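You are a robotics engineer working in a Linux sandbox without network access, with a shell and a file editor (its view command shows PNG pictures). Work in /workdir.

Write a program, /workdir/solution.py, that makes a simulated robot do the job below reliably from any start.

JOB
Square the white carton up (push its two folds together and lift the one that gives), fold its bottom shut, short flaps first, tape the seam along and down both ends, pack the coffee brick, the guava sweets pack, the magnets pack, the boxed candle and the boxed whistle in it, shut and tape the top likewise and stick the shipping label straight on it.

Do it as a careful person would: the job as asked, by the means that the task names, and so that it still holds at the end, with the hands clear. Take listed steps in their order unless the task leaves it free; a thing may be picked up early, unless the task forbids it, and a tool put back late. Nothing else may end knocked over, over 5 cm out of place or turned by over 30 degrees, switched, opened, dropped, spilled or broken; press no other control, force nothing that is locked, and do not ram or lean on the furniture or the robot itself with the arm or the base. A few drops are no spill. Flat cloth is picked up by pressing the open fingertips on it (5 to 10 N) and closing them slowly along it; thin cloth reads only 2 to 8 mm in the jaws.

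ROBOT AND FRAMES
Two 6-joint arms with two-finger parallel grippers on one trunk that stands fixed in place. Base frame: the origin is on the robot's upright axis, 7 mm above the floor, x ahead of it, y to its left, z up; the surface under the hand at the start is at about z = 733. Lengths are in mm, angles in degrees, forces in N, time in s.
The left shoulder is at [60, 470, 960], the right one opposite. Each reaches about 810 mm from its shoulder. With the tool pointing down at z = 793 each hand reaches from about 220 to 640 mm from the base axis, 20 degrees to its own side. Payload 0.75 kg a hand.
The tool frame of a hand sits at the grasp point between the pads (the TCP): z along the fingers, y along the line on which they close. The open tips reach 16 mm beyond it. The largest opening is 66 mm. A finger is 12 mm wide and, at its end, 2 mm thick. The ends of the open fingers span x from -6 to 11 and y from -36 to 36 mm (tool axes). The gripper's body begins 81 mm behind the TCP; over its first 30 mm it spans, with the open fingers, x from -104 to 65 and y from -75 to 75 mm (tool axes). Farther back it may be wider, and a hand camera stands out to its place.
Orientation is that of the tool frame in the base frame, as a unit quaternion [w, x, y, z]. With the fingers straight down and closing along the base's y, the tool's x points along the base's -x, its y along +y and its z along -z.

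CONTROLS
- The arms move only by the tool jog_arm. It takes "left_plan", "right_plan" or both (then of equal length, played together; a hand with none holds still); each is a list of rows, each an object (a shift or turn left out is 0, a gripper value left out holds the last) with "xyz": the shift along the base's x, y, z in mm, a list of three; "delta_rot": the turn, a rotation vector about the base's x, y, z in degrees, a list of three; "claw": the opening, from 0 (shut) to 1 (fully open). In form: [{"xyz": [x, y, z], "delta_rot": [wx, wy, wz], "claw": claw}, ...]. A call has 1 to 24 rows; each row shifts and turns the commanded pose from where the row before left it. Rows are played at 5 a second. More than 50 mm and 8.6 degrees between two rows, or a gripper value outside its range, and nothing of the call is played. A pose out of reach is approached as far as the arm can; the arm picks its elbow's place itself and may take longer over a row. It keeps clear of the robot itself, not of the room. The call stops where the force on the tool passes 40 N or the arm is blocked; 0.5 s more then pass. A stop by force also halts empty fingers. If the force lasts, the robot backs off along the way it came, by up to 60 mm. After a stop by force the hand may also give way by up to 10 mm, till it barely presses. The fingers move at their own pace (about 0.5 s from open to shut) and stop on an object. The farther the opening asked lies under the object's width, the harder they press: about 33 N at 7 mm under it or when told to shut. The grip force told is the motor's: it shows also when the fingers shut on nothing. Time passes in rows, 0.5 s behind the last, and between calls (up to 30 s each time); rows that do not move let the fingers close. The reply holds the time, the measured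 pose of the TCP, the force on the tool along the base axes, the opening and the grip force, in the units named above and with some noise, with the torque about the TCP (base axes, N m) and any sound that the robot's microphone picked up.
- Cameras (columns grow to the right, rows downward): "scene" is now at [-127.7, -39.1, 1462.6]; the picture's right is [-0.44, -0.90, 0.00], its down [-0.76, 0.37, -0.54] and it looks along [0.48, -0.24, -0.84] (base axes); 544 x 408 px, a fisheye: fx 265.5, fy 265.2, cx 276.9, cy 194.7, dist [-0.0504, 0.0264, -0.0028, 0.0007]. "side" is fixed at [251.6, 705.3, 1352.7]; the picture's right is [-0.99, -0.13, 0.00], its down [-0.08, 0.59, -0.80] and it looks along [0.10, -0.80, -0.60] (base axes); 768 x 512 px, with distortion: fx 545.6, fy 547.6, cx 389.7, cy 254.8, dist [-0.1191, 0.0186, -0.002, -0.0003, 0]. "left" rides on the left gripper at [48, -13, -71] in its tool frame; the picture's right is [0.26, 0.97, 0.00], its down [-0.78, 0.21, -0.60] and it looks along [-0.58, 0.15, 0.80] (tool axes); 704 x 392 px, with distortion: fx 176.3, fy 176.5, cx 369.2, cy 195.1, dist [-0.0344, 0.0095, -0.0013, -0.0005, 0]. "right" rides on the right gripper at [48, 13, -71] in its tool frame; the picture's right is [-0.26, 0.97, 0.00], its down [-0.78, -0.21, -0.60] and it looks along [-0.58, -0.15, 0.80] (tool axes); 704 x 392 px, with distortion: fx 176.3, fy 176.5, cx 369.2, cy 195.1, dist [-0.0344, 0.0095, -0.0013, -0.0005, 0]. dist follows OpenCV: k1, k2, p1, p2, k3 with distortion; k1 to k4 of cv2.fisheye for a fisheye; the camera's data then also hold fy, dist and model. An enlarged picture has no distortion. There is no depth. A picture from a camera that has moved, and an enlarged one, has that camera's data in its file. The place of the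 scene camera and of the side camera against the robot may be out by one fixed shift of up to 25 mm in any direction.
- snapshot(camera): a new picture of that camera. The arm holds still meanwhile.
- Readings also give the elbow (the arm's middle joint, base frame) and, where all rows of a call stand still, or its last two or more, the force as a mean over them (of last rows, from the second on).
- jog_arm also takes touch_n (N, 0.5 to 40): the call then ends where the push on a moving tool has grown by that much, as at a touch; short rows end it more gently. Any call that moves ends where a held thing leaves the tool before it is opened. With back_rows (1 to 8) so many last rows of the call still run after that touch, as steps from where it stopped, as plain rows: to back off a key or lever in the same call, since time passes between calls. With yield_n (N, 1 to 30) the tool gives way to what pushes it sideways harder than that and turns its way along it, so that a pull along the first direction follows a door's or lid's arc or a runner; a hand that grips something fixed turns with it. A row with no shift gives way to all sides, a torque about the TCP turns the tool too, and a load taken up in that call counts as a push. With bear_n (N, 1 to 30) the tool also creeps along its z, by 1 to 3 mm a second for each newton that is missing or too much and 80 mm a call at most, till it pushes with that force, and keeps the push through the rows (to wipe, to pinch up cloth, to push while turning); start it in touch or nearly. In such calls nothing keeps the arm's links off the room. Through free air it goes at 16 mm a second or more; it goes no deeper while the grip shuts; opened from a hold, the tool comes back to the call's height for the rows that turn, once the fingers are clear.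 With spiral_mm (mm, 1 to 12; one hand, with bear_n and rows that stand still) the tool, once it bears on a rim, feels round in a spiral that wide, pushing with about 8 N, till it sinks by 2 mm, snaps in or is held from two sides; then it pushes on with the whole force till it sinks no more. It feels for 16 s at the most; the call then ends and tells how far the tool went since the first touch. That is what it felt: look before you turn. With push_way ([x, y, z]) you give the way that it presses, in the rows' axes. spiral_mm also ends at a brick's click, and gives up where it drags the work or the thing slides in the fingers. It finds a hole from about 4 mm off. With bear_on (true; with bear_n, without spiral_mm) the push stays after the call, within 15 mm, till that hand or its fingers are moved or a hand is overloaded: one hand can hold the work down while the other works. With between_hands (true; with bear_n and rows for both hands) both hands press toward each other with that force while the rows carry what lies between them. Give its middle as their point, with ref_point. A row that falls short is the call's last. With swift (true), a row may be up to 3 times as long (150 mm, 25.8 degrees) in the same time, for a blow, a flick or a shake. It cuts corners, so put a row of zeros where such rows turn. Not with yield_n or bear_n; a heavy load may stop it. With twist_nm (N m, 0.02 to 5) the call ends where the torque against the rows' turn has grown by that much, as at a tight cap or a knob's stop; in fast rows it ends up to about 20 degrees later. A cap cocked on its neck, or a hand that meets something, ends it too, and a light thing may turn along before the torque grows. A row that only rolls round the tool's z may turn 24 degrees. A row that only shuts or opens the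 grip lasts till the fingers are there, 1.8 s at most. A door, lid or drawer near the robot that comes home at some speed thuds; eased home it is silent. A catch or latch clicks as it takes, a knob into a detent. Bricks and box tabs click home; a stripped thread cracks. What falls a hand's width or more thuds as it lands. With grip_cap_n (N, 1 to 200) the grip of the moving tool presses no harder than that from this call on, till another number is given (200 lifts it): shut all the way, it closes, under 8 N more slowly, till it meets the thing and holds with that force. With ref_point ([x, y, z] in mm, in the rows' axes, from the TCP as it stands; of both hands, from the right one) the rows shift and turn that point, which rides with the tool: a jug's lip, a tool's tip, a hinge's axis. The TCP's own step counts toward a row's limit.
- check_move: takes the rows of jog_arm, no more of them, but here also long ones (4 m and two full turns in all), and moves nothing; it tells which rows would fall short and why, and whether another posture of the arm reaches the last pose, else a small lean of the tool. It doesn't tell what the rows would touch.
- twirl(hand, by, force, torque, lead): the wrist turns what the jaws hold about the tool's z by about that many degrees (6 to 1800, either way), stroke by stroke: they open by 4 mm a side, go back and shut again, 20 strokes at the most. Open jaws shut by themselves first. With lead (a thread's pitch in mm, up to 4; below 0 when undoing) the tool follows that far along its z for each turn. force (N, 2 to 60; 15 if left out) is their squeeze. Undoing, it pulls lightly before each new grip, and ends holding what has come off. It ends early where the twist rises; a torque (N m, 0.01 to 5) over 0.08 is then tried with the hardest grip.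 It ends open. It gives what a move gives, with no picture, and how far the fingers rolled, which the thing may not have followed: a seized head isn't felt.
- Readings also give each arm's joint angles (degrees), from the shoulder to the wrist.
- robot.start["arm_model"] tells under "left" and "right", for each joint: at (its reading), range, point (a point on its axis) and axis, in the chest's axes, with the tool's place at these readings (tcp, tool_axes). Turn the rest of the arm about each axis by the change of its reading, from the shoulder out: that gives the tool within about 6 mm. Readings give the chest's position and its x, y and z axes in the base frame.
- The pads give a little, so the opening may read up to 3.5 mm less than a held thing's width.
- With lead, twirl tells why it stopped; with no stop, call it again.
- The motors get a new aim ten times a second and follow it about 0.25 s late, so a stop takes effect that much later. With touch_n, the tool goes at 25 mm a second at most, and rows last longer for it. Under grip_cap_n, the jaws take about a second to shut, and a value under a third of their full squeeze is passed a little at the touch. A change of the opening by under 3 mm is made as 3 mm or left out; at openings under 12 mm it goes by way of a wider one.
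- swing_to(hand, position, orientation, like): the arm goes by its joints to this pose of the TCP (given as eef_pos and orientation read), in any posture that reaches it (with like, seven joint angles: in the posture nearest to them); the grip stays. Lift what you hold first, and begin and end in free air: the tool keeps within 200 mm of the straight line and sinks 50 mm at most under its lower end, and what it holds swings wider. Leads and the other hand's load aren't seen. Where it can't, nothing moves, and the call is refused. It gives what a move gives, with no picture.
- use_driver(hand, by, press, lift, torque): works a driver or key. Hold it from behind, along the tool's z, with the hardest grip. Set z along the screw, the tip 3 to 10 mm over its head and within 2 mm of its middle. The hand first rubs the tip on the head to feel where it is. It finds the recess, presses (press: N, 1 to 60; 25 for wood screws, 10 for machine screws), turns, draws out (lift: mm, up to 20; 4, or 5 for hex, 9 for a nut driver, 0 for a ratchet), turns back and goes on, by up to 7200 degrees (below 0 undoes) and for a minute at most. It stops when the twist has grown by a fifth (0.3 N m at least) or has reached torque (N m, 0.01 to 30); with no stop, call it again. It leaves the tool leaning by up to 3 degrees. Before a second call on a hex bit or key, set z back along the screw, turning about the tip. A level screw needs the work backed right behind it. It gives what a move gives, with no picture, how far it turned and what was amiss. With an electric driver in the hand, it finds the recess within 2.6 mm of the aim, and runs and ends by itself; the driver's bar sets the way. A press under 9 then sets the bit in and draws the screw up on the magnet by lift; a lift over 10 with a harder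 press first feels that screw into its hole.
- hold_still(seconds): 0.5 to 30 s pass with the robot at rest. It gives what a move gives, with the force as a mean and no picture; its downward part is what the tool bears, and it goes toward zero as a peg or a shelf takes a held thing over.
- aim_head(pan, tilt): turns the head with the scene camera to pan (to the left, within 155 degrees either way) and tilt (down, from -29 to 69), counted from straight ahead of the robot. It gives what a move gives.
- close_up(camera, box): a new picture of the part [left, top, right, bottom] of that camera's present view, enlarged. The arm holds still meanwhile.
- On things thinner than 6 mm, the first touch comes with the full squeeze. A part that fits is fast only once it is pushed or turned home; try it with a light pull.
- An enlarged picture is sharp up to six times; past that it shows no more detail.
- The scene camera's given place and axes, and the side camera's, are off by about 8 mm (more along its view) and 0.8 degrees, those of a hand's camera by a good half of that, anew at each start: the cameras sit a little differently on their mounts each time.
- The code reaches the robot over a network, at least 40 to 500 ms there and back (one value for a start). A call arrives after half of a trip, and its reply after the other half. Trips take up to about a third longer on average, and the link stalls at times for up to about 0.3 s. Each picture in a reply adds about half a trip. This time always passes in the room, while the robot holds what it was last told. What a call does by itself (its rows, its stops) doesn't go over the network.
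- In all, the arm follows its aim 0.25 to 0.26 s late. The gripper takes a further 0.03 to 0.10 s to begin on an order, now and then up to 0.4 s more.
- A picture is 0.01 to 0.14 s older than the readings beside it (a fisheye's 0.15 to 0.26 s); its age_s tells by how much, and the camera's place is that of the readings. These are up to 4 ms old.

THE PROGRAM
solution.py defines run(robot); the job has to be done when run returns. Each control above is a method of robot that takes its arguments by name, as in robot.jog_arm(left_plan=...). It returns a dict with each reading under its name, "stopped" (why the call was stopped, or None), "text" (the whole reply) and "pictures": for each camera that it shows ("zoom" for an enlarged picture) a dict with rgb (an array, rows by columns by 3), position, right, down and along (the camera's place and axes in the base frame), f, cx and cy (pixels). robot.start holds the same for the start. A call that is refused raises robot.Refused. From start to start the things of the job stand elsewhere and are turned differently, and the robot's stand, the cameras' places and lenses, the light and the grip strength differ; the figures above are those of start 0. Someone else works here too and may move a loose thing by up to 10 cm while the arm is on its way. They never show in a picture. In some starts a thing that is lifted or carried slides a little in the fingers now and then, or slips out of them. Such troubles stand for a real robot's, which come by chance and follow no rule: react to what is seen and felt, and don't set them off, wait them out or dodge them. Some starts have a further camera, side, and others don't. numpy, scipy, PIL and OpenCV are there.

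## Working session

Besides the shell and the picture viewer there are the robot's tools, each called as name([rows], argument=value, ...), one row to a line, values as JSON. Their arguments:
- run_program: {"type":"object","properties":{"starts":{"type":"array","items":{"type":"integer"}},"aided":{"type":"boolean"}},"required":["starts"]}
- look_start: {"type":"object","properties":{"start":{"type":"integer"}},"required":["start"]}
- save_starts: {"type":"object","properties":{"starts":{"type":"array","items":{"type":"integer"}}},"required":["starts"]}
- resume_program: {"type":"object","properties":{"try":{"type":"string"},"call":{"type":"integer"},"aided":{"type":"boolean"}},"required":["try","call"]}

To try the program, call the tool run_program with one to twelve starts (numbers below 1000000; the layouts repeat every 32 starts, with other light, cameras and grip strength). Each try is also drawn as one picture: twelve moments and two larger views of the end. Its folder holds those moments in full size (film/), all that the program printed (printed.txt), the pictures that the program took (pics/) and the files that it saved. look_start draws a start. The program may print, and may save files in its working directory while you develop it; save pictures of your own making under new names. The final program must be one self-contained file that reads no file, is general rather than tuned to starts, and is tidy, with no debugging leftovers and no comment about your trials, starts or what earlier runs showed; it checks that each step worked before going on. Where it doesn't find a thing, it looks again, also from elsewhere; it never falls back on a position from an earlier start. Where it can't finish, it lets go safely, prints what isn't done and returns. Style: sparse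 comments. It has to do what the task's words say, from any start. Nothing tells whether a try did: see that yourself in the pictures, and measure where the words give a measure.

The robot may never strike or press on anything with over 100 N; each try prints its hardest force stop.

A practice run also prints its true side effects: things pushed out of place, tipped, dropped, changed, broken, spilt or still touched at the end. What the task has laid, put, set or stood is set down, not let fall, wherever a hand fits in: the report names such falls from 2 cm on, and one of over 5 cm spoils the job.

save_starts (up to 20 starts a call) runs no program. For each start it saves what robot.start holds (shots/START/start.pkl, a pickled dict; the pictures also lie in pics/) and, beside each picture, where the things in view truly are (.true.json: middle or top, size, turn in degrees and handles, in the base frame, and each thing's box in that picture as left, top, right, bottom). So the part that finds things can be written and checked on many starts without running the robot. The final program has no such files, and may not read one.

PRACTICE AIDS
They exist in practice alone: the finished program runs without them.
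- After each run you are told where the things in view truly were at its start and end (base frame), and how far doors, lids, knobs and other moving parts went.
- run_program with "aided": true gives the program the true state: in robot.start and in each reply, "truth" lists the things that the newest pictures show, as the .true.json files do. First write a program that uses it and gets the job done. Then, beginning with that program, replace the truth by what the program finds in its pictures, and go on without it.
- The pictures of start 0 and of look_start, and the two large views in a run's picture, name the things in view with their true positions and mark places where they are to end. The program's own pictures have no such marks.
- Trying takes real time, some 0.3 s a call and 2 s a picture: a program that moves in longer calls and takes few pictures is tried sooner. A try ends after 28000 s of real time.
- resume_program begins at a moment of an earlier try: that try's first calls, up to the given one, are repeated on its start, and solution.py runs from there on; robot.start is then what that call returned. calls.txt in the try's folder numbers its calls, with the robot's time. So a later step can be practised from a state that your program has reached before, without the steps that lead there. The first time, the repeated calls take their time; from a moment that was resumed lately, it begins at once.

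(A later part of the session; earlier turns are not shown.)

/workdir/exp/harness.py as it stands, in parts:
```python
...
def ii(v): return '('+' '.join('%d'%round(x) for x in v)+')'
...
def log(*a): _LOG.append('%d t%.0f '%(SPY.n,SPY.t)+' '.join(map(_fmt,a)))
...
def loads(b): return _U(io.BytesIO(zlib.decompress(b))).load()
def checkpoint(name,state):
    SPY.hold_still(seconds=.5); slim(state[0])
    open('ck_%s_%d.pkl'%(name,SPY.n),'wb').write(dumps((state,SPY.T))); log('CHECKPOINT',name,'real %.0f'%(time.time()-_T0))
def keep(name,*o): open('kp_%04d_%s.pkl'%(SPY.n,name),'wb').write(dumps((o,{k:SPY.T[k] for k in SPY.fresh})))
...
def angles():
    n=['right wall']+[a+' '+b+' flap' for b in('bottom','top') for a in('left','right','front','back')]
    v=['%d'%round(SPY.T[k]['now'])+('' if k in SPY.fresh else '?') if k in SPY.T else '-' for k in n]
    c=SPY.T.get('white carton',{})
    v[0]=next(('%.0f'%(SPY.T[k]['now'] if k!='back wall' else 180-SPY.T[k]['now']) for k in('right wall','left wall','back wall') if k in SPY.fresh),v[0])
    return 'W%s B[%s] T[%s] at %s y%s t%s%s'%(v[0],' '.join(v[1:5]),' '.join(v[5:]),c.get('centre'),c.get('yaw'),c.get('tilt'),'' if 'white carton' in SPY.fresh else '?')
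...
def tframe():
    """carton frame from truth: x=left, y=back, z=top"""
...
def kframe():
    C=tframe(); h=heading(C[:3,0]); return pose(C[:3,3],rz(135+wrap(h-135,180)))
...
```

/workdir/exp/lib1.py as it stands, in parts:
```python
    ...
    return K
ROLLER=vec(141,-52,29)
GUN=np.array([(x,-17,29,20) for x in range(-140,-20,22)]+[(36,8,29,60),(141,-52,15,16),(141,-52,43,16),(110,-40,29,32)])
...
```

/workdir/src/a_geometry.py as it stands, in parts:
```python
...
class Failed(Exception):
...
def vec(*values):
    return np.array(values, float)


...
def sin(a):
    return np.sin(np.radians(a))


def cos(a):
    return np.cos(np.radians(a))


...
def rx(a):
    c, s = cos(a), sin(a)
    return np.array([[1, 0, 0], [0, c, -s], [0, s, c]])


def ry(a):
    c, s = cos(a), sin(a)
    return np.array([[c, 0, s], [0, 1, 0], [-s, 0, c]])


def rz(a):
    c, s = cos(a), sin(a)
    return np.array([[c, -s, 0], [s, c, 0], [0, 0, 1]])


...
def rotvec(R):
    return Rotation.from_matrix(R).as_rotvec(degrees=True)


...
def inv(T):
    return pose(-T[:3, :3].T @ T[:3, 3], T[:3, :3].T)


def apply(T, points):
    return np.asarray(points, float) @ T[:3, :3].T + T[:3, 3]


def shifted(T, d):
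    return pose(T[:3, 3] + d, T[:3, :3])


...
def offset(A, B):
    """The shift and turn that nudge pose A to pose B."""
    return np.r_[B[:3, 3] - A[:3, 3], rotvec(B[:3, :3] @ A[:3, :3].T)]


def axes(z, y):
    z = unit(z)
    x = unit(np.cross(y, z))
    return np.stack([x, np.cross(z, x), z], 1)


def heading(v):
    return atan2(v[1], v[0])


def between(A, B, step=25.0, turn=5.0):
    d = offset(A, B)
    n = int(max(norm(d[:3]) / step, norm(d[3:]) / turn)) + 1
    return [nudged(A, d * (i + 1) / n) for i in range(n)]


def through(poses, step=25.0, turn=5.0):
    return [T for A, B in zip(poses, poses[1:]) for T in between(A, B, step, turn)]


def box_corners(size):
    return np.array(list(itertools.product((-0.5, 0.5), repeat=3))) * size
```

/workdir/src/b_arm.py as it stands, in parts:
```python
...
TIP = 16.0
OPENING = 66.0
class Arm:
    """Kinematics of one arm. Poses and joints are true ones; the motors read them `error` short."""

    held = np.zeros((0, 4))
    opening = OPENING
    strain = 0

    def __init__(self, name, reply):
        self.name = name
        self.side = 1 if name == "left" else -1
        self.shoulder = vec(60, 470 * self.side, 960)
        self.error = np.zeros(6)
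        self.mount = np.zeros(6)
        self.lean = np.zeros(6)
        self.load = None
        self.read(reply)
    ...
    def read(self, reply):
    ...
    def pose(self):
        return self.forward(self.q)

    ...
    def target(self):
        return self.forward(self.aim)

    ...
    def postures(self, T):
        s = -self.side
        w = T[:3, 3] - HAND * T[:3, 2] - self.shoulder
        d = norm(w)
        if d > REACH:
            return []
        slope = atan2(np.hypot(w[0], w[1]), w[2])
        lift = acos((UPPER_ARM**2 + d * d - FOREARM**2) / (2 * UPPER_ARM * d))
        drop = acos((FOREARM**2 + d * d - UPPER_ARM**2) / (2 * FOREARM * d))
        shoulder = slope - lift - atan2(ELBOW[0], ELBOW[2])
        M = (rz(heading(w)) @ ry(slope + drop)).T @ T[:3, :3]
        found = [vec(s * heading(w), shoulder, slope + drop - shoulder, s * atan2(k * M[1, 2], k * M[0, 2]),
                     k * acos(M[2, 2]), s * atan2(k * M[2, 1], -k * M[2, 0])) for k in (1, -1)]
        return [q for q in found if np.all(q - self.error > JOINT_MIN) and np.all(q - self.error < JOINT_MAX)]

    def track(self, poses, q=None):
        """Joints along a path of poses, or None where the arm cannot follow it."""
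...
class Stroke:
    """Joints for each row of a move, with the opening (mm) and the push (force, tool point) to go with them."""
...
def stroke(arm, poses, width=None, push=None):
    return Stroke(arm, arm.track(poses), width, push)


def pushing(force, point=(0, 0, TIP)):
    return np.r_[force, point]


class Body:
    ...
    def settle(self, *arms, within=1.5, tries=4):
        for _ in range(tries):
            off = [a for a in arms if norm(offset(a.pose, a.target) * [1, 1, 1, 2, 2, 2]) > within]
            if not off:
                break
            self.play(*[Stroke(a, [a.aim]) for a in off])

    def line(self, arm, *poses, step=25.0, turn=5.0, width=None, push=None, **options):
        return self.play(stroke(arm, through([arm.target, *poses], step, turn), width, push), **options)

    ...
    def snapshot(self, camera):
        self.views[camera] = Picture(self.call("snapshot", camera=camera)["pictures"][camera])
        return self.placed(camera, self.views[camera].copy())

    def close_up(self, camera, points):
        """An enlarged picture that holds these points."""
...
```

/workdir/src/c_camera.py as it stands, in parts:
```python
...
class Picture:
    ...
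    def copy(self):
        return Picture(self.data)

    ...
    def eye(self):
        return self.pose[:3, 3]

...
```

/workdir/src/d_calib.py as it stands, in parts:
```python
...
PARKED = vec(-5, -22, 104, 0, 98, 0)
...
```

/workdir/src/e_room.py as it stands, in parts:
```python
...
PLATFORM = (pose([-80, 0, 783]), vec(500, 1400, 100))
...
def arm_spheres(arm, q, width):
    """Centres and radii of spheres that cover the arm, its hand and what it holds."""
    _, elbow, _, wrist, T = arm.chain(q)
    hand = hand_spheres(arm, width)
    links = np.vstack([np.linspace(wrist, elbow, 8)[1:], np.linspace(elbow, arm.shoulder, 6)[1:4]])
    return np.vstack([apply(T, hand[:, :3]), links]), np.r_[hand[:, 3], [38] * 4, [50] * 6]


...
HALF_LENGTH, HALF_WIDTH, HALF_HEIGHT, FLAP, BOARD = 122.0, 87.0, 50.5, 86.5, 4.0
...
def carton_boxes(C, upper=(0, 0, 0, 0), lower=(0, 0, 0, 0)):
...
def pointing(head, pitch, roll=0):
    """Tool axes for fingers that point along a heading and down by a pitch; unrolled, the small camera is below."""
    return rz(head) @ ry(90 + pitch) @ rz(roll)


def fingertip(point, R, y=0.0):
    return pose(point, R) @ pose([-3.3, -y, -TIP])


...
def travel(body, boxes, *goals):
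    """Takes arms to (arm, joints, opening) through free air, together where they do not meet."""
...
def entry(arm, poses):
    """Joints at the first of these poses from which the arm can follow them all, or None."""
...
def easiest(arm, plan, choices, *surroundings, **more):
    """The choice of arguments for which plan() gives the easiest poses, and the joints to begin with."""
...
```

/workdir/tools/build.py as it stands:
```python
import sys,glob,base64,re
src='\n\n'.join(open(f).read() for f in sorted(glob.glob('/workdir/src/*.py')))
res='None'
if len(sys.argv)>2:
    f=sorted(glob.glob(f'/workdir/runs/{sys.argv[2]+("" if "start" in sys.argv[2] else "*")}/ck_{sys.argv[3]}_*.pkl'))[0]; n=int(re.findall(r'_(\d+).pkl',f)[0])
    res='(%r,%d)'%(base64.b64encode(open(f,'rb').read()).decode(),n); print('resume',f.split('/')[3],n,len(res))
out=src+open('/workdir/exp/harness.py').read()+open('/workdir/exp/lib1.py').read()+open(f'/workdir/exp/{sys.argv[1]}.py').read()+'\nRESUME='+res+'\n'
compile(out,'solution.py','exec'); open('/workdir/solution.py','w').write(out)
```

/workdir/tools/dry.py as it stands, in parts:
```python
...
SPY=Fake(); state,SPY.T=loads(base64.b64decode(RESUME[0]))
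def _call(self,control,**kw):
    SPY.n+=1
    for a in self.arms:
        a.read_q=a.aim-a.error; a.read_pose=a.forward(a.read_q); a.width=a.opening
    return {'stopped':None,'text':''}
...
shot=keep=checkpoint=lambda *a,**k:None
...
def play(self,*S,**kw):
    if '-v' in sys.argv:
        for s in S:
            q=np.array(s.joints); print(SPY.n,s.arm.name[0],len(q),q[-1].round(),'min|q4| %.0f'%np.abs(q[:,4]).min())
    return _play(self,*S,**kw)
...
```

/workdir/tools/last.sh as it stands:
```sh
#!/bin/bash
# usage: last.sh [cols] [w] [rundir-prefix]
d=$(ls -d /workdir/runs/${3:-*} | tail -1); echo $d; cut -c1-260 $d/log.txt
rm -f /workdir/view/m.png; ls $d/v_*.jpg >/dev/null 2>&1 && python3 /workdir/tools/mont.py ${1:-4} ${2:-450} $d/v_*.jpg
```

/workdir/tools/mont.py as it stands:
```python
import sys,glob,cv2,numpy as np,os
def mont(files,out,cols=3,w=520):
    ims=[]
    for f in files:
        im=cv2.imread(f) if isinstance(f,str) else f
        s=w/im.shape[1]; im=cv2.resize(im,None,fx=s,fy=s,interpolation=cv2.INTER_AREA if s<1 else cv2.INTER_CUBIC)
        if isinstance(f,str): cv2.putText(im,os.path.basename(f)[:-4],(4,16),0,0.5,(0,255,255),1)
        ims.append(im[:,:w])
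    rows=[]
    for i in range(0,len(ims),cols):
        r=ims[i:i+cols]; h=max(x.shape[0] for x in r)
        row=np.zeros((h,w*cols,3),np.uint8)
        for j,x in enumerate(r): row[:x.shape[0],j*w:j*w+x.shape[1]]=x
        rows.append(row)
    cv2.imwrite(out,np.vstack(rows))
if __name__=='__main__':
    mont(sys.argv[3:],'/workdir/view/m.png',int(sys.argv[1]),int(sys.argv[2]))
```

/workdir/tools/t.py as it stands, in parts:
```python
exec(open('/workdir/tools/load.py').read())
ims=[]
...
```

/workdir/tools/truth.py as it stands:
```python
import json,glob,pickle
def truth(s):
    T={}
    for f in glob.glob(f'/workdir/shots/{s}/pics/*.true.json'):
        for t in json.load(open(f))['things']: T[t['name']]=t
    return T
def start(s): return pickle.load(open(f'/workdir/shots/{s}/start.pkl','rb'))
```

View /workdir/view/m.png

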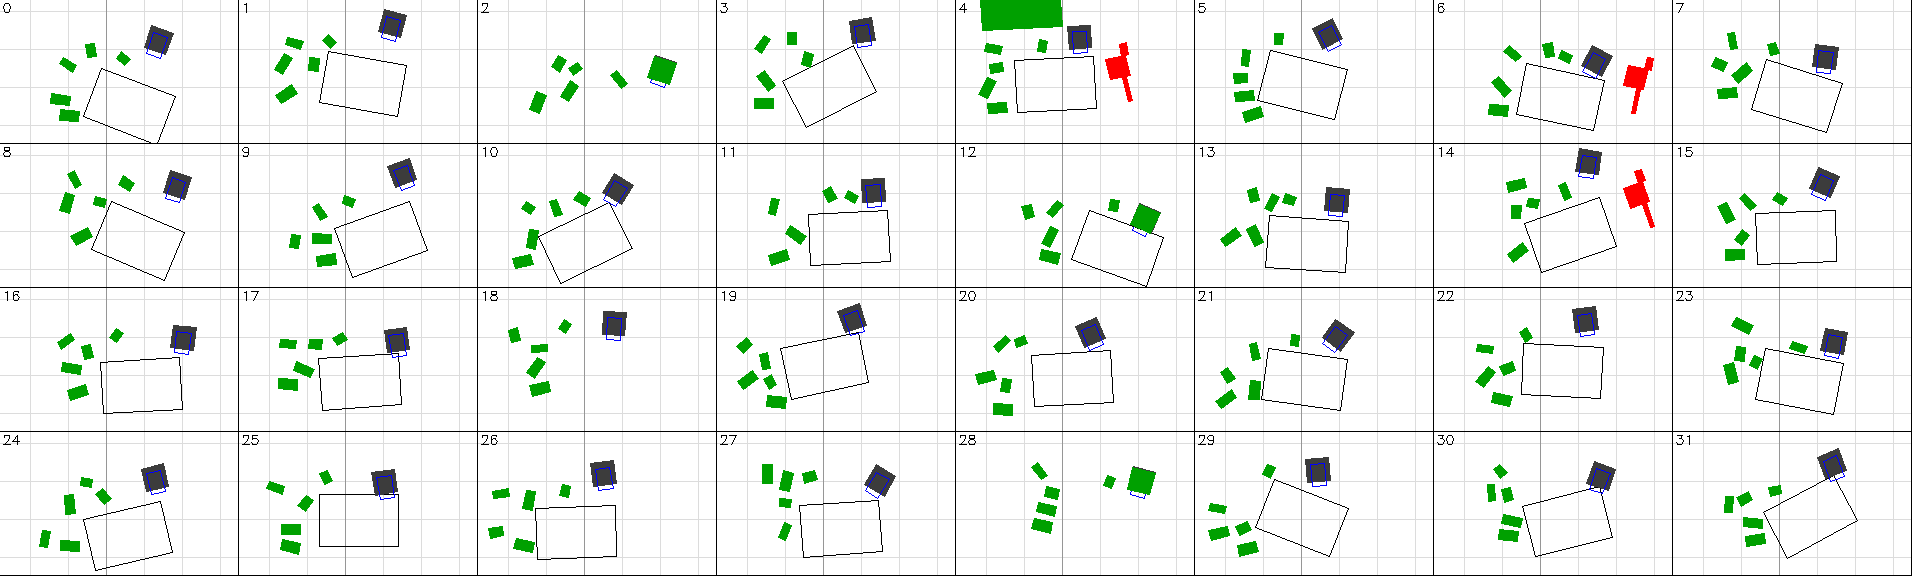

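```bash
cd /workdir && cat > src/m_job.py <<'E'
# ---------------------------------------------------------------- what is known of the work


class Job:
    def __init__(self, body, table):
        self.body, self.table = body, table
        self.carton = None
        self.upper, self.lower = np.zeros(4), np.zeros(4)
        self.gun = self.gun_home = None
        self.things = {}

    @property
    def lid(self):
        """The frame of the shut upper face: x to the left end, y toward the robot."""
        return self.carton @ pose([0, 0, HALF_HEIGHT + BOARD / 2])

    def room(self, *without):
        boxes = [(pose([600, 0, self.table - 50]), vec(1200, 2000, 100)), PLATFORM]
        boxes += [box for name, box in self.things.items() if name not in without]
        if self.gun is not None and "gun" not in without:
            boxes += [(self.gun @ pose(middle), vec(*size)) for middle, size in GUN_BOXES]
        if self.carton is not None and "carton" not in without:
            boxes += carton_boxes(self.carton, self.upper, self.lower)
        return boxes

    def fly(self, *goals, without=()):
        """Takes arms to (arm, joints or the poses to follow next, opening) through free air."""
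        goals = [(arm, entry(arm, to) if isinstance(to, list) else to, width) for arm, to, width in goals]
        for arm, q, _ in goals:
            if q is None:
                raise Failed(f"the {arm.name} arm does not reach")
        travel(self.body, self.room(*without), *goals)
E
cat > src/r_tape.py <<'E'
# ---------------------------------------------------------------- taping

GUN_BOXES = [((-88, -17, 24), (128, 24, 48)), ((66, 0, 29), (176, 128, 58))]
GUN_SPHERES = np.array([(x, -17, 29, 20) for x in range(-140, -20, 22)]
                       + [(36 + 28 * cos(a), 8 + 28 * sin(a), 29, 33) for a in range(0, 360, 60)]
                       + [(141, -52, 15, 16), (141, -52, 43, 16), (110, -40, 29, 32)])
ROLLER = vec(141, -52, 29)
ROLLER_RADIUS = 12.0


def handle_grip(x, z, slant=0):
    """The tool in the gun's frame (x to the roller, z up from its side plate)."""
    return pose([x, -17, z], ry(-slant) @ rx(180)) @ pose([-3.5, 0, -6.6])


TIP_GRIP, SAGGED_GRIP, DEEP_GRIP = handle_grip(-46, 14), handle_grip(-50, 15, 47), handle_grip(-56, -10)
END_GRIP = fingertip([-120, -17, 36], np.eye(3))


def hold_gun(arm, grip):
    arm.held, arm.load = Arm.held, None
    if grip is not None:
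        arm.held = np.c_[apply(inv(grip), GUN_SPHERES[:, :3]), GUN_SPHERES[:, 3]]
        arm.load = 4, apply(inv(grip), [20, -5, 25])


def pick_gun(job):
    body, right = job.body, job.body.right
    grip = job.see_gun(job.gun) @ TIP_GRIP
    way = lambda turn: [shifted(grip @ pose(R=rz(turn)), z * Z) for z in (90, 0, 240)]
    poses = way(next((t for t in (0, 3, -3, 6, -6, 9, -9, 12, -12) if entry(right, way(t)) is not None), 0))
    job.fly((right, poses, 50))
    body.line(right, poses[1], step=15)
    body.settle(right)
    body.grip(right, 0, grip_cap_n=22)
    if not 17 < right.width < 27:
        raise Failed("the tape gun's handle is not in the fingers")
    job.gun = None
    hold_gun(right, SAGGED_GRIP)
    body.line(right, poses[2], step=12)
    body.grip(right, 0, grip_cap_n=200)


def deepen_grip(job):
    """The fingertips alone let the gun twist, so the left hand holds it while the right takes it deeper."""
    body, (left, right) = job.body, job.body.arms
    gun = pose([300, 190, 1110], pointing(97, 0)) @ inv(DEEP_GRIP)
    back = lambda T, by: T @ pose([0, 0, -by])
    job.fly((right, [gun @ SAGGED_GRIP], None), (left, [back(gun @ END_GRIP, 90), gun @ END_GRIP], OPENING))
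    body.settle(left, right)
    gun = job.see_gun(right.pose @ inv(SAGGED_GRIP), right)
    body.line(left, back(gun @ END_GRIP, 45), gun @ END_GRIP, step=15)
    body.settle(left)
    body.grip(left, 0, grip_cap_n=200)
    if not 17 < left.width < 27:
        raise Failed("the left hand did not get the tape gun")
    hold_gun(left, END_GRIP)
    hold_gun(right, None)
    body.play(Stroke(left, [left.aim] * 3), Stroke(right, [right.aim] * 3, 55))
    body.line(right, back(right.target, 70))
    gun = job.see_gun(left.pose @ inv(END_GRIP), left)
    job.fly((right, min(right.postures(back(gun @ DEEP_GRIP, 100)), key=lambda q: q[4]), 55))
    body.line(right, gun @ DEEP_GRIP, step=12)
    body.settle(right)
    body.grip(right, 0)
    if not 13 < right.width < 20:
        raise Failed("the right hand did not get the tape gun back")
    hold_gun(left, None)
    hold_gun(right, DEEP_GRIP)
    body.play(Stroke(left, [left.aim] * 3, OPENING), Stroke(right, [right.aim] * 3))
    body.line(left, back(left.target, 80))


def press_seam(job):
    """The open left hand comes down astride the seam and holds both long flaps shut."""
    body, left = job.body, job.body.left
    at = lambda z: job.lid @ fingertip([60, 0, z], pointing(180, 58))
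    job.fly((left, [at(95), at(0)], OPENING))
    body.settle(left)
    body.line(left, at(25), step=8, learn=False)
    body.line(left, at(0), step=6, push=pushing(-12 * Z))
    job.upper[:] = 90


def lay_tape(job):
    body, (left, right) = job.body, job.body.arms
    lid, grip, wall = job.lid, DEEP_GRIP, HALF_LENGTH + BOARD / 2 + ROLLER_RADIUS

    def at(x, z, lean):
        return lid @ pose([x, 0, z], ry(lean) @ axes(Y, -X)) @ pose(-ROLLER) @ grip

    def roll(*places, push=None, step=4):
        push = push and pushing(lid[:3, :3] @ vec(push[0], 0, push[1]), apply(inv(grip), ROLLER))
        body.line(right, *[at(*place) for place in places], step=step, push=push, learn=False)
        trace_gun(job, grip)

    def sight():
        body.settle(right)
        return inv(job.see_gun(right.pose @ inv(grip), right)) @ right.pose

    course = [(-wall - 30, 40, -20), (-wall - 15, -48, -20), (-wall, 25, 0), (100, 12, 10), (wall + 6, 16, 50), (wall, -40, 50)]
    job.fly((right, [at(*place) for place in course], None))
    press_seam(job)
    lid = job.see_carton() @ inv(job.carton) @ job.lid
    roll((-wall - 25, -48, -20), step=15)
    grip = sight()
    roll((-wall - 2, -48, -20))
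    roll((-wall + 8, -48, -20), (-wall + 8, -5, -20), push=(6, 0))
    roll((-wall - 4, 0, -20), (-wall - 2, 28, -10), (-106, 26, 5), step=6)
    grip = sight()
    roll((-106, 12, 5), step=3)
    roll((-106, 12, 5), (-106, 12, 5), (-35, 12, 5), push=(0, -7), step=5)
    body.line(left, shifted(left.target, lid[:3, :3] @ vec(40, 0, 50)))
    corner = lambda head, pitch, turn, z=0: lid @ fingertip([100, -62, z], pointing(head, pitch, turn))
    sweep = right.track(through([right.target] + [at(*place) for place in course[3:]], 40, 14))
    choice, q = easiest(left, lambda *c: [corner(*c, 30), corner(*c)], [(100, 115, 130), (20, 35), (-40, 0)],
                        job.room("carton"), 0, [arm_spheres(right, q, 20) for q in sweep],
                        carton_boxes(job.carton, job.upper, job.lower))
    job.fly((left, q, 0))
    body.line(left, corner(*choice), step=6, learn=False)
    body.play(stroke(left, [corner(*choice)] * 2, push=pushing(-12 * Z)))
    roll((100, 12, 10), (120, 12, 20), push=(0, -7), step=7)
    roll((120, 22, 20), (wall + 10, 22, 50), (wall + 8, -4, 50), step=6)
    grip = sight()
    roll((wall + 2, -4, 50))
    roll((wall - 8, -4, 50), (wall - 8, -4, 50), (wall - 8, -36, 50), push=(-5, 0), step=3)
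    for lean in (38, 28):
        roll((wall - 8, -36, lean), push=(-5, 0))
        if "snap" in SPY.last["text"]:
            break
    roll((wall + 25, -36, 30), (wall + 25, 70, 10), step=10)
    body.line(left, corner(*choice, 40))
    return grip


def return_gun(job, grip):
    body, right = job.body, job.body.right
    def way(turn):
        T = job.gun_home @ pose(R=rz(turn)) @ DEEP_GRIP
        return [shifted(T, (job.table + TIP + z - T[2, 3]) * Z) for z in (170, 1)]
    (turn,), q = easiest(right, way, [(0, 6, -6, 12, -12, 18, -18)], [PLATFORM], 20)
    job.fly((right, q, None))
    job.see_gun(right.pose @ inv(grip), right)
    body.line(right, shifted(way(turn)[1], 20 * Z), step=9)
    hold_gun(right, None)
    body.line(right, way(turn)[1], step=4, learn=False)
    job.see_gun(right.pose @ inv(grip), right)
    body.play(Stroke(right, [right.aim] * 8, np.r_[np.linspace(16, 28, 5), 40, 50, 50]), learn=False)
    job.gun = job.see_gun(job.gun_home @ pose(R=rz(turn)))
    body.line(right, way(turn)[0])
E
python3 - <<'E'
import re
p='/workdir/exp/lib1.py'; s=open(p).read()
s=s[:s.index('ROLLER=vec')]
s+='''
NAMES={'coffee brick':'coffee brick','guava sweets pack':'guava sweets pack','magnets pack':'magnets pack','boxed candle':'boxed candle','boxed whistle':'boxed whistle'}
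def tgun(guess):
    g=SPY.T['red tape gun']; c=np.array(g['centre'])
    if g['tilt']<2: return pose(c,rz(g['yaw']))@pose([0,0,-29])
    h=np.array(g['handles'][0])
    M=Rotation.align_vectors([c-h,guess[:3,1]],[[93,17,0],[0,1,0]])[0].as_matrix()
    return pose(c,M)@pose([0,0,-29])
def tfolds(K):
    C=tframe(); M=inv(K)@C; up,lo=np.zeros(4),np.zeros(4)
    for n,d in(('left',X),('back',Y),('right',-X),('front',-Y)):
        for e,s in(('top',1),('bottom',-1)):
            k=int(round(heading(M[:3,:3]@d)/90))%4; a=SPY.T.get(f'{n} {e} flap',{}).get('now',0)
            if s*M[2,2]>0: up[k]=a
            else: lo[-k%4]=a
    return up,lo
class TJob(Job):
    def __init__(s,b,table):
        Job.__init__(s,b,table); s.note()
    def note(s):
        for n in NAMES:
            t=SPY.T.get(n)
            if t: s.things[n]=(pose(t['centre'],rz(t['yaw'])),vec(*t['size']))
        t=SPY.T['shipping label']
        if 'feeder' not in s.things: s.things['feeder']=(pose([*t['centre'][:2],s.table+37.5],rz(t['yaw']+90))@pose([14,0,0]),vec(144,120,75))
    def see_gun(s,guess,arm=None):
        b=s.body; mid=apply(guess,[20,0,29]); P=[b.close_up('scene',box_corners([260]*3)+mid),b.snapshot((arm or b.right).name)]
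        keep('gun',P,guess,b.left.q,b.right.q,b.left.width,b.right.width)
        if 'red tape gun' not in SPY.fresh: log('gun not seen'); return guess
        G=tgun(guess); d=inv(guess)@G; log('gun off (gun axes)',ii(d[:3,3]),ii(rotvec(d[:3,:3])),'tilt',SPY.T['red tape gun']['tilt'],'w',b.left.width,b.right.width); return G
    def see_carton(s):
        b=s.body; P=[b.close_up('scene',box_corners([330,330,280])+(s.carton[:3,3] if s.carton is not None else kframe()[:3,3]))]
        keep('carton',P,s.carton,s.upper,s.lower,b.left.q,b.right.q,b.left.width,b.right.width)
        if SPY.fresh or s.carton is None: s.carton=kframe(); s.upper,s.lower=tfolds(s.carton); log('carton',ii(s.carton[:3,3]),'h%.0f'%heading(s.carton[:3,0]),angles().split(' at')[0])
        return s.carton
def trace_gun(job,grip):
    R=job.body.right; K=inv(job.lid); G=R.pose@inv(grip)
    log('aim',ii(apply(K@R.target@inv(grip),ROLLER)),'read',ii(apply(K@G,ROLLER)),'true' if 'red tape gun' in SPY.fresh else '?',ii(apply(K@tgun(G),ROLLER)),'F',ii(K[:3,:3]@R.force),R.width,ii(offset(job.carton,kframe())[[0,1,5]]))
'''
open(p,'w').write(s)
E
cat > exp/e35.py <<'E'
def main(robot,st):
    b,table=st[:2]; L,R=b.arms; job=TJob(b,table); job.see_carton()
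    job.gun=job.gun_home=tgun(None)
    b.line(L,shifted(L.target,100*Z),step=10); job.fly((L,PARKED,66)); job.see_carton(); job.upper[:]=90,50,90,50
    pick_gun(job); deepen_grip(job); checkpoint('deep',(b,job))
    grip=lay_tape(job); shot(b,'t','side',job.lid[:3,3],400); checkpoint('taped',(b,job,grip))
    job.fly((L,PARKED,66)); return_gun(job,grip); job.fly((R,PARKED,66)); shot(b,'t','right'); job.see_carton(); checkpoint('back',(b,job))
E
python3 tools/build.py e35 066_start22 shut && time python3 tools/dry.py -v
```

```text
resume 066_start22 118 27584
0 l 11 [ 59.  29.  58.   6.  61. -10.] min|q4| 45
1 l 20 [ -5. -22. 104.   0.  98.   0.] min|q4| 63
2 r 16 [  1.  30.  98. -49. -17.  74.] min|q4| 17
5 r 10 [  0.  24.  99.  -0.  57. 165.] min|q4| 17
6 r 6 [  0.  35. 101.  -0.  44. 165.] min|q4| 44
  File "solution.py", line 1251, in main
    pick_gun(job); deepen_grip(job); checkpoint('deep',(b,job))
  File "solution.py", line 862, in pick_gun
    raise Failed("the tape gun's handle is not in the fingers")
Failed: the tape gun's handle is not in the fingers

['0 t0 carton (384 -111 872) h110 W88? B[90? 90? 90? 90?] T[0? 0? 1? 0?]', '2 t0 gun not seen']
real	0m1.246s
user	0m0.957s
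sys	0m0.145s
```

```bash
cd /workdir && python3 - <<'E'
p='/workdir/tools/dry.py'; s=open(p).read()
s=s.replace("def _call(","class Any(float):\n    __lt__=__gt__=lambda s,o:True\ndef _call(").replace("a.width=a.opening","a.width=a.opening or Any(10)")
open(p,'w').write(s)
E
python3 tools/build.py e35 066_start22 shut && time python3 tools/dry.py -v | awk '{$1=$1};1' | tr '\n' ';' | sed 's/min|q4|/m/g; s/\. / /g'
```

```text
resume 066_start22 118 27584
0 l 11 [ 59 29 58 6 61 -10.] m 45;1 l 20 [ -5 -22 104 0 98 0.] m 63;2 r 16 [ 1 30 98 -49 -17 74.] m 17;5 r 10 [ 0 24 99 -0 57 165.] m 17;6 r 6 [ 0 35 101 -0 44 165.] m 44;8 r 21 [ 0 14 84 -0 82 165.] m 45;File "solution.py", line 1251, in main;pick_gun(job); deepen_grip(job); checkpoint('deep',(b,job));File "solution.py", line 874, in deepen_grip;job.fly((right, [gun @ SAGGED_GRIP], None), (left, [back(gun @ END_GRIP, 90), gun @ END_GRIP], OPENING));File "solution.py", line 822, in fly;raise Failed(f"the {arm.name} arm does not reach");Failed: the right arm does not reach;;['0 t0 carton (384 -111 872) h110 W88? B[90? 90? 90? 90?] T[0? 0? 1? 0?]', '2 t0 gun not seen'];
real	0m0.861s
user	0m0.927s
sys	0m0.065s
```

```bash
cd /workdir && python3 - <<'E'
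p='/workdir/src/b_arm.py'; s=open(p).read()
s=s.replace("    strain = 0\n","    strain = 0\n    bends = (1, -1)\n").replace("for k in (1, -1)]\n        return [q for q in found","for k in self.bends]\n        return [q for q in found")
open(p,'w').write(s)
p='/workdir/src/r_tape.py'; s=open(p).read()
a=s.index('def pick_gun'); b=s.index('def press_seam')
s=s[:a]+'''def backed(T, by):
    return T @ pose([0, 0, -by])


def over_gun(grip, lean, height):
    """The way down to a grip from above. It leans sideways, so that the wrist stays bent as it is for taping."""
    return [shifted(grip @ pose(R=rx(lean * k)), z * Z) for k, z in ((1.7, height), (1.2, 60), (1, 0))]


def pick_gun(job):
    body, right = job.body, job.body.right
    right.bends = (-1,)
    grip = job.see_gun(job.gun) @ TIP_GRIP
    (lean,), q = easiest(right, lambda lean: over_gun(grip, lean, 230), [LEANS], [PLATFORM], 50)
    high, low, grip = over_gun(grip, lean, 230)
    job.fly((right, right.track(between(high, low), q)[-1], 50))
    body.line(right, grip, step=12)
    body.settle(right)
    body.grip(right, 0, grip_cap_n=200)
    if not 17 < right.width < 28:
        raise Failed("the tape gun's handle is not in the fingers")
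    job.gun = None
    hold_gun(right, SAGGED_GRIP)
    body.line(right, low, high, step=12)


def deepen_grip(job):
    """The fingertips alone let the gun twist, so the left hand holds it while the right takes it deeper."""
    body, (left, right) = job.body, job.body.arms
    gun = pose([300, 190, 1110], pointing(97, 0)) @ inv(DEEP_GRIP)
    job.fly((right, [gun @ TIP_GRIP @ pose(R=ry(-11))], None), (left, [backed(gun @ END_GRIP, 110), gun @ END_GRIP], OPENING))
    body.grip(right, 0, grip_cap_n=13)
    body.grip(right, 0, grip_cap_n=200)
    hold_gun(right, TIP_GRIP)
    body.line(right, gun @ TIP_GRIP)
    body.settle(left, right)
    gun = job.see_gun(right.pose @ inv(TIP_GRIP), right)
    body.line(left, backed(gun @ END_GRIP, 45), gun @ END_GRIP, step=15)
    body.settle(left)
    body.grip(left, 0, grip_cap_n=200)
    if not 17 < left.width < 28:
        raise Failed("the left hand did not get the tape gun")
    hold_gun(left, END_GRIP)
    hold_gun(right, None)
    body.play(Stroke(left, [left.aim] * 3), Stroke(right, [right.aim] * 3, 55))
    gun = job.see_gun(left.pose @ inv(END_GRIP), left)
    body.line(right, gun @ DEEP_GRIP, step=8)
    body.settle(right)
    body.grip(right, 0)
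    if not 13 < right.width < 20:
        raise Failed("the right hand did not get the tape gun back")
    hold_gun(left, None)
    hold_gun(right, DEEP_GRIP)
    body.play(Stroke(left, [left.aim] * 3, OPENING), Stroke(right, [right.aim] * 3))
    body.line(left, backed(left.target, 80))


'''+s[b:]
s=s.replace("ROLLER_RADIUS = 12.0\n","ROLLER_RADIUS = 12.0\nLEANS = (12, -12)\n")
a=s.index('    def way(turn):'); b=s.index('    job.fly((right, q, None))\n    job.see_gun')
s=s[:a]+'''
    def way(turn, lean):
        T = job.gun_home @ pose(R=rz(turn)) @ DEEP_GRIP
        return over_gun(shifted(T, (job.table + TIP + 4 - T[2, 3]) * Z), lean, 200)

    (turn, lean), q = easiest(right, way, [(0,), LEANS], [PLATFORM], 20)
    high, low, down = way(turn, lean)
    job.fly((right, q, None))
    job.see_gun(right.pose @ inv(grip), right)
    body.line(right, low, shifted(down, 20 * Z), step=9)
    hold_gun(right, None)
    body.line(right, down, step=4, learn=False)
    job.see_gun(right.pose @ inv(grip), right)
    body.play(Stroke(right, [right.aim] * 8, np.r_[np.linspace(16, 28, 5), 36, 44, 44]), learn=False)
    body.line(right, low, high)
    right.bends = Arm.bends
    job.gun = job.see_gun(job.gun_home @ pose(R=rz(turn)))
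'''
s=s.replace("handle_grip(-46, 14)","handle_grip(-46, 16)")
open(p,'w').write(s)
E
cat > tools/d.sh <<'E'
#!/bin/bash
cd /workdir; python3 tools/build.py "$@" && python3 tools/dry.py $V | awk '{$1=$1};1' | tr '\n' ';' | sed 's/min|q4|/m/g; s/\. / /g; s/[0-9]* t0 //g'
E
chmod +x tools/d.sh; V=-v tools/d.sh e35 066_start22 shut
```

```text
resume 066_start22 118 27584
0 l 11 [ 59 29 58 6 61 -10.] m 45;1 l 20 [ -5 -22 104 0 98 0.] m 63;2 r 38 [ 7 27 102 162 -52 9.] m 52;4 r 6 [ 6 34 103 162 -44 10.] m 44;6 r 20 [ 10 14 88 159 -79 5.] m 45;7 r 31 [ 59 38 71 -55 -48 52.] m 48;9 l 18 [ -1 -27 133 92 84 -106.] m 84;12 r 3 [ 58 35 69 -73 -41 68.] m 41;13 l 8 [ 26 -20 127 101 59 -110.] m 59;15 l 3 [ 26 -20 127 101 59 -110.] m 59;15 r 3 [ 58 35 69 -73 -41 68.] m 41;16 r 4 [ 60 39 60 -79 -38 76.] m 38;18 l 3 [ 26 -20 127 101 59 -110.] m 59;18 r 3 [ 60 39 60 -79 -38 76.] m 38;19 l 4 [ 7 -26 132 94 77 -106.] m 63;20 r 36 [ 11 -13 128 -21 -26 39.] m 26;22 l 26 [ 58 29 59 7 61 -14.] m 61;24 l 9 [ 58 30 71 9 48 -16.] m 48;25 l 5 [ 58 31 74 9 44 -17.] m 44;26 r 6 [ 12 -2 137 -11 -45 28.] m 29;27 r 6 [ 17 -3 137 -4 -44 23.] m 44;28 r 14 [ 19 -9 133 -1 -34 21.] m 34;29 r 28 [ 42 -11 123 47 -31 -48.] m 24;31 r 5 [ 42 -10 125 44 -33 -44.] m 31;32 r 17 [ 54 -4 118 59 -41 -56.] m 33;33 l 3 [ 57 21 80 10 48 -18.] m 45;34 l 16 [ 36 42 60 56 79 -57.] m 51;35 l 6 [ 36 44 62 57 76 -60.] m 76;36 l 2 [ 36 44 62 57 76 -60.] m 76;37 r 30 [ 76 23 82 80 -57 -93.] m 42;39 r 29 [ 83 50 47 87 -63 -133.] m 57;41 r 2 [ 82 48 50 86 -63 -131.] m 63;42 r 16 [ 82 47 57 82 -63 -124.] m 62;43 r 11 [ 80 39 69 80 -62 -108.] m 62;44 r 9 [ 78 32 77 78 -60 -95.] m 60;45 r 18 [ 76 22 71 88 -56 -96.] m 56;46 l 2 [ 36 42 59 56 79 -55.] m 78;47 l 21 [ -5 -22 104 0 98 0.] m 80;48 r 24 [ 10 13 95 159 -73 7.] m 57;50 r 21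 [ 6 31 105 163 -45 9.] m 45;51 r 5 [ 6 33 105 162 -42 10.] m 42;52 r 8 [ 6 33 105 162 -42 10.] m 42;53 r 9 [ 10 13 95 159 -73 7.] m 45;54 r 10 [ 5 2 98 106 -16 5.] m 16;56 r 16 [ -5 -22 104 0 98 0.] m 18;dry ok;57;calls;easiest right (-12,) 11.41 (10 14 88 159 -79 5);easiest left (130, 35, -40) 14.30 (36 42 60 56 79 -57);easiest right (0, -12) 12.53 (10 13 95 159 -73 7);
```

resume_program(try="066_start22", call=118, aided=true)

```text
start 22: the program ran to its end; ended at 507 s after 106 calls; force stops 0; side effects: none; picture: runs/077_start22/film.png
truly, at the start (base frame, mm): white carton middle [428.0, -30.0, 738.0], turned -93.0 degrees; coffee brick middle [273.0, 204.0, 754.0], turned -102.0 degrees; white carton inside top [383.0, -27.0, 824.0], turned -93.0 degrees; guava sweets pack middle [392.0, 288.0, 751.0], turned 140.0 degrees; magnets pack middle [436.0, 171.0, 748.0], turned 114.0 degrees; boxed candle middle [539.0, 291.0, 755.0], turned -97.0 degrees; boxed whistle middle [613.0, 75.0, 753.0], turned -148.0 degrees; shipping label middle [666.0, -241.0, 811.0], turned -82.0 degrees; white carton back wall middle [420.0, -199.0, 747.0], turned to 178.0 degrees (shut 90.0, open 0.0); white carton back bottom flap middle [326.0, -195.0, 747.0], turned to 0.0 degrees (shut 90.0, open 0.0); white carton back top flap middle [514.0, -204.0, 747.0], turned to 0.0 degrees (shut 90.0, open 0.0); white carton front bottom flap middle [334.0, -25.0, 738.0], turned to 0.0 degrees (shut 90.0, open 0.0); white carton left wall middle [430.0, 6.0, 744.0], turned to 2.0 degrees (shut 90.0, open 0.0); white carton left bottom flap middle [340.0, 10.0, 744.0], turned to 0.0 degrees (shut 90.0, open 0.0); white carton front top flap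 middle [522.0, -34.0, 738.0], turned to 0.0 degrees (shut 90.0, open 0.0); white carton left top flap middle [519.0, 1.0, 744.0], turned to 0.0 degrees (shut 90.0, open 0.0)
truly, at the end (base frame, mm): white carton middle [313.0, -147.0, 872.0], turned -65.0 degrees; coffee brick middle [273.0, 204.0, 754.0], turned -102.0 degrees; white carton inside top [392.0, -111.0, 917.0], turned -65.0 degrees; guava sweets pack middle [392.0, 288.0, 751.0], turned 140.0 degrees; magnets pack middle [436.0, 171.0, 748.0], turned 114.0 degrees; boxed candle middle [539.0, 291.0, 755.0], turned -97.0 degrees; boxed whistle middle [623.0, 80.0, 753.0], turned -139.0 degrees; shipping label middle [666.0, -241.0, 811.0], turned -82.0 degrees; white carton right bottom flap middle [428.0, -185.0, 919.0], turned to 90.0 degrees (shut 90.0, open 0.0); white carton right wall middle [444.0, -225.0, 872.0], turned to 87.7 degrees (shut 90.0, open 0.0); white carton front bottom flap middle [352.0, -129.0, 923.0], turned to 90.1 degrees (shut 90.0, open 0.0); red tape gun middle [524.0, -457.0, 765.0], turned 7.0 degrees; white carton right top flap middle [444.0, -225.0, 782.0], turned to -0.0 degrees (shut 90.0, open 0.0)
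truly, parts that move: white carton back wall turns from 90 (shut) to 0 (open) degrees: 178 at the start, 92.3 to 178 on the way, 92.3 at the end; white carton back bottom flap turns from 90 (shut) to 0 (open) degrees: 0 at the start, 0 to 90.3 on the way, 90.3 at the end; white carton back top flap turns from 90 (shut) to 0 (open) degrees: 0 at the start, 0 to 0 on the way, 0 at the end; white carton front bottom flap turns from 90 (shut) to 0 (open) degrees: 0 at the start, 0 to 90.2 on the way, 90.1 at the end; white carton left wall turns from 90 (shut) to 0 (open) degrees: 2 at the start, 2 to 87.7 on the way, 87.7 at the end; white carton left bottom flap turns from 90 (shut) to 0 (open) degrees: 0 at the start, 0 to 90 on the way, 90 at the end; white carton front top flap turns from 90 (shut) to 0 (open) degrees: 0 at the start, -0.3 to 0.1 on the way, 0.1 at the end; white carton left top flap turns from 90 (shut) to 0 (open) degrees: 0 at the start, 0 to 0.1 on the way, 0.1 at the end
```

```bash
cd /workdir && tools/last.sh 2 600
```

```text
/workdir/runs/077_start22
119 t281 carton (385 -111 872) h110 W88 B[90 90 90 90] T[0 0? 1? 0?]
122 t290 carton (384 -111 872) h110 W88 B[89 89 49 50] T[0? 0 1? 0?]
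124 t290 gun off (gun axes) (0 0 0) (0 0 0) tilt 0 w 66.00 13.60
124 t290 easiest right (-12,) 11.41 (10 14 88 159 -79 5)
139 t330 gun off (gun axes) (13 6 18) (0 0 -1) tilt 88 w 66.00 18.40
148 t342 gun off (gun axes) (1 6 1) (0 -1 0) tilt 87 w 21.60 54.50
156 t355 CHECKPOINT deep real 82
165 t380 carton (385 -112 872) h110 W88 B[90 90 90 90] T[0 0? 0? 0?]
166 t382 aim (-161 0 -48) read (-161 -1 -49) true (-172 36 -46) F (-1 0 -1) 15.20 (0 0 0)
172 t387 gun off (gun axes) (-2 7 18) (0 -8 0) tilt 83 w 65.10 15.20
173 t391 aim (-138 0 -48) read (-139 -1 -44) true (-141 -1 -45) F (0 6 -3) 15.20 (0 0 0)
174 t395 TEXT ['heard: rip, rip']
174 t395 aim (-128 0 -5) read (-128 -1 -3) true (-136 -2 -6) F (-6 0 -9) 15.60 (0 0 0)
176 t402 aim (-106 0 26) read (-105 1 31) true (-106 -10 26) F (-3 5 -4) 14.50 (0 0 0)
182 t407 gun off (gun axes) (3 2 -4) (0 3 0) tilt 92 w 65.10 14.50
183 t410 TEXT ['heard: rip']
183 t410 aim (-106 0 12) read (-108 -1 12) true (-108 0 12) F (-1 -4 7) 14.50 (0 0 0)
184 t415 TEXT ['heard: rip, rip']
184 t415 aim (-35 0 12) read (-42 2 12) true (-40 0 12) F (-4 4 8) 14.50 (0 0 0)
185 t416 easiest left (130, 35, -40) -0.14 (36 42 59 56 79 -56)
189 t430 TEXT ['heard: rip, rip, rip, rip']
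190 t432 TEXT ['heard: rip']
190 t432 aim (120 0 12) read (110 3 13) true (111 -2 12) F (-7 3 6) 14.50 (-1 1 0)
192 t440 aim (144 0 -4) read (143 7 -6) true (144 1 -13) F (0 0 -2) 14.50 (-1 1 0)
198 t445 gun off (gun axes) (5 -3 -7) (0 -1 -1) tilt 86 w 0.00 14.50
199 t448 aim (138 0 -4) read (139 -2 -10) true (140 -4 -10) F (12 -7 -5) 14.50 (-1 1 0)
200 t452 TEXT ['heard: rip, rip']
200 t452 aim (128 0 -36) read (127 -3 -34) true (130 0 -36) F (6 -2 -1) 14.70 (9 -2 5)
201 t455 TEXT ['heard: rip, snap']
201 t455 aim (128 0 -36) read (128 -1 -43) true (133 2 -44) F (14 -5 -7) 14.70 (9 -2 5)
202 t459 aim (161 0 70) read (162 -4 67) true (162 -2 71) F (7 -3 -6) 14.50 (9 -2 5)
205 t463 CHECKPOINT taped real 243
206 t468 easiest right (0, -12) 12.52 (10 13 95 159 -73 7)
210 t479 gun off (gun axes) (-15 -12 -5) (0 5 0) tilt 26 w 66.00 14.50
214 t487 gun off (gun axes) (-16 -11 -5) (0 6 0) tilt 17 w 66.00 14.50
218 t494 gun off (gun axes) (-12 -11 0) (0 0 -2) tilt 0 w 66.00 43.90
223 t504 carton (393 -114 872) h115 W88 B[90? 90 90 90?] T[0? 0 0? 0?]
224 t506 CHECKPOINT back real 289
224 t506 END real 289
```

```bash
cd /workdir; cat > tools/kp.py <<'E'
exec(open('/workdir/tools/load.py').read())
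# usage: kp.py pattern index cols w
ims=[]
for f in sorted(glob.glob('/workdir/runs/'+sys.argv[1])):
    o,T=loads(open(f,'rb').read())
    for i in map(int,sys.argv[2].split(',')):
        if i<len(o[0]):
            im=o[0][i].rgb[...,::-1].copy(); w=int(sys.argv[4]); k=min(w/im.shape[1],.75*w/im.shape[0]); im=cv2.resize(im,None,fx=k,fy=k,interpolation=cv2.INTER_AREA)
            c=np.zeros((int(.75*w)+1,w+1,3),np.uint8); c[:im.shape[0],:im.shape[1]]=im; cv2.putText(c,f.split('/')[-2][9:]+f.split('/')[-1][2:-4]+' %dx%d f%.0f'%(*o[0][i].rgb.shape[1::-1],o[0][i].focal[0]),(3,14),0,.45,(0,255,255)); ims.append(c)
n=int(sys.argv[3]); ims+=[ims[0]*0]*(-len(ims)%n)
cv2.imwrite('/workdir/view/m2.png',np.vstack([np.hstack(ims[i:i+n]) for i in range(0,len(ims),n)]))
E
python3 tools/kp.py '077*/kp_*' 0 5 380; grep -h "red tape gun" runs/077*/printed.txt | head -2; python3 - <<'E'
import pickle
t=pickle.load(open('/workdir/runs/077_start22/trace.pkl','rb'))
for n,k,r,kw in t:
    g=[x for x in r.get('truth',[]) if 'gun' in x['name']]
    if g and n<140 and 'right_gripper_width' in r: print(n,k,g[0]['centre'],g[0]['yaw'],g[0]['tilt'],r['right_gripper_width'],r['right_gripper_force'])
E
```

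```text
121 jog_arm [534.0, -444.0, 765.0] 9.0 0 13.6 0.1
125 jog_arm [534.0, -444.0, 765.0] 9.0 0 50.6 0.1
126 jog_arm [534.0, -444.0, 765.0] 9.0 0 50.6 0.1
127 jog_arm [534.0, -444.0, 765.0] 9.0 0 50.4 0.0
128 jog_arm [535.0, -450.0, 767.0] 8.0 5 20.5 31.0
129 jog_arm [535.0, -460.0, 955.0] -8.0 46 19.3 31.2
130 jog_arm [466.0, 42.0, 1142.0] 125.0 109 18.4 31.5
131 jog_arm [330.0, 134.0, 1049.0] -80.0 81 18.4 30.9
132 jog_arm [330.0, 135.0, 1049.0] -80.0 81 18.4 30.6
133 jog_arm [327.0, 157.0, 1042.0] 98.0 100 18.6 13.6
134 jog_arm [327.0, 157.0, 1042.0] 98.0 100 18.4 31.0
135 jog_arm [330.0, 144.0, 1027.0] -98.0 88 18.6 31.1
136 jog_arm [330.0, 143.0, 1035.0] -96.0 88 18.4 30.8
137 jog_arm [330.0, 143.0, 1038.0] -92.0 88 18.4 30.9
```

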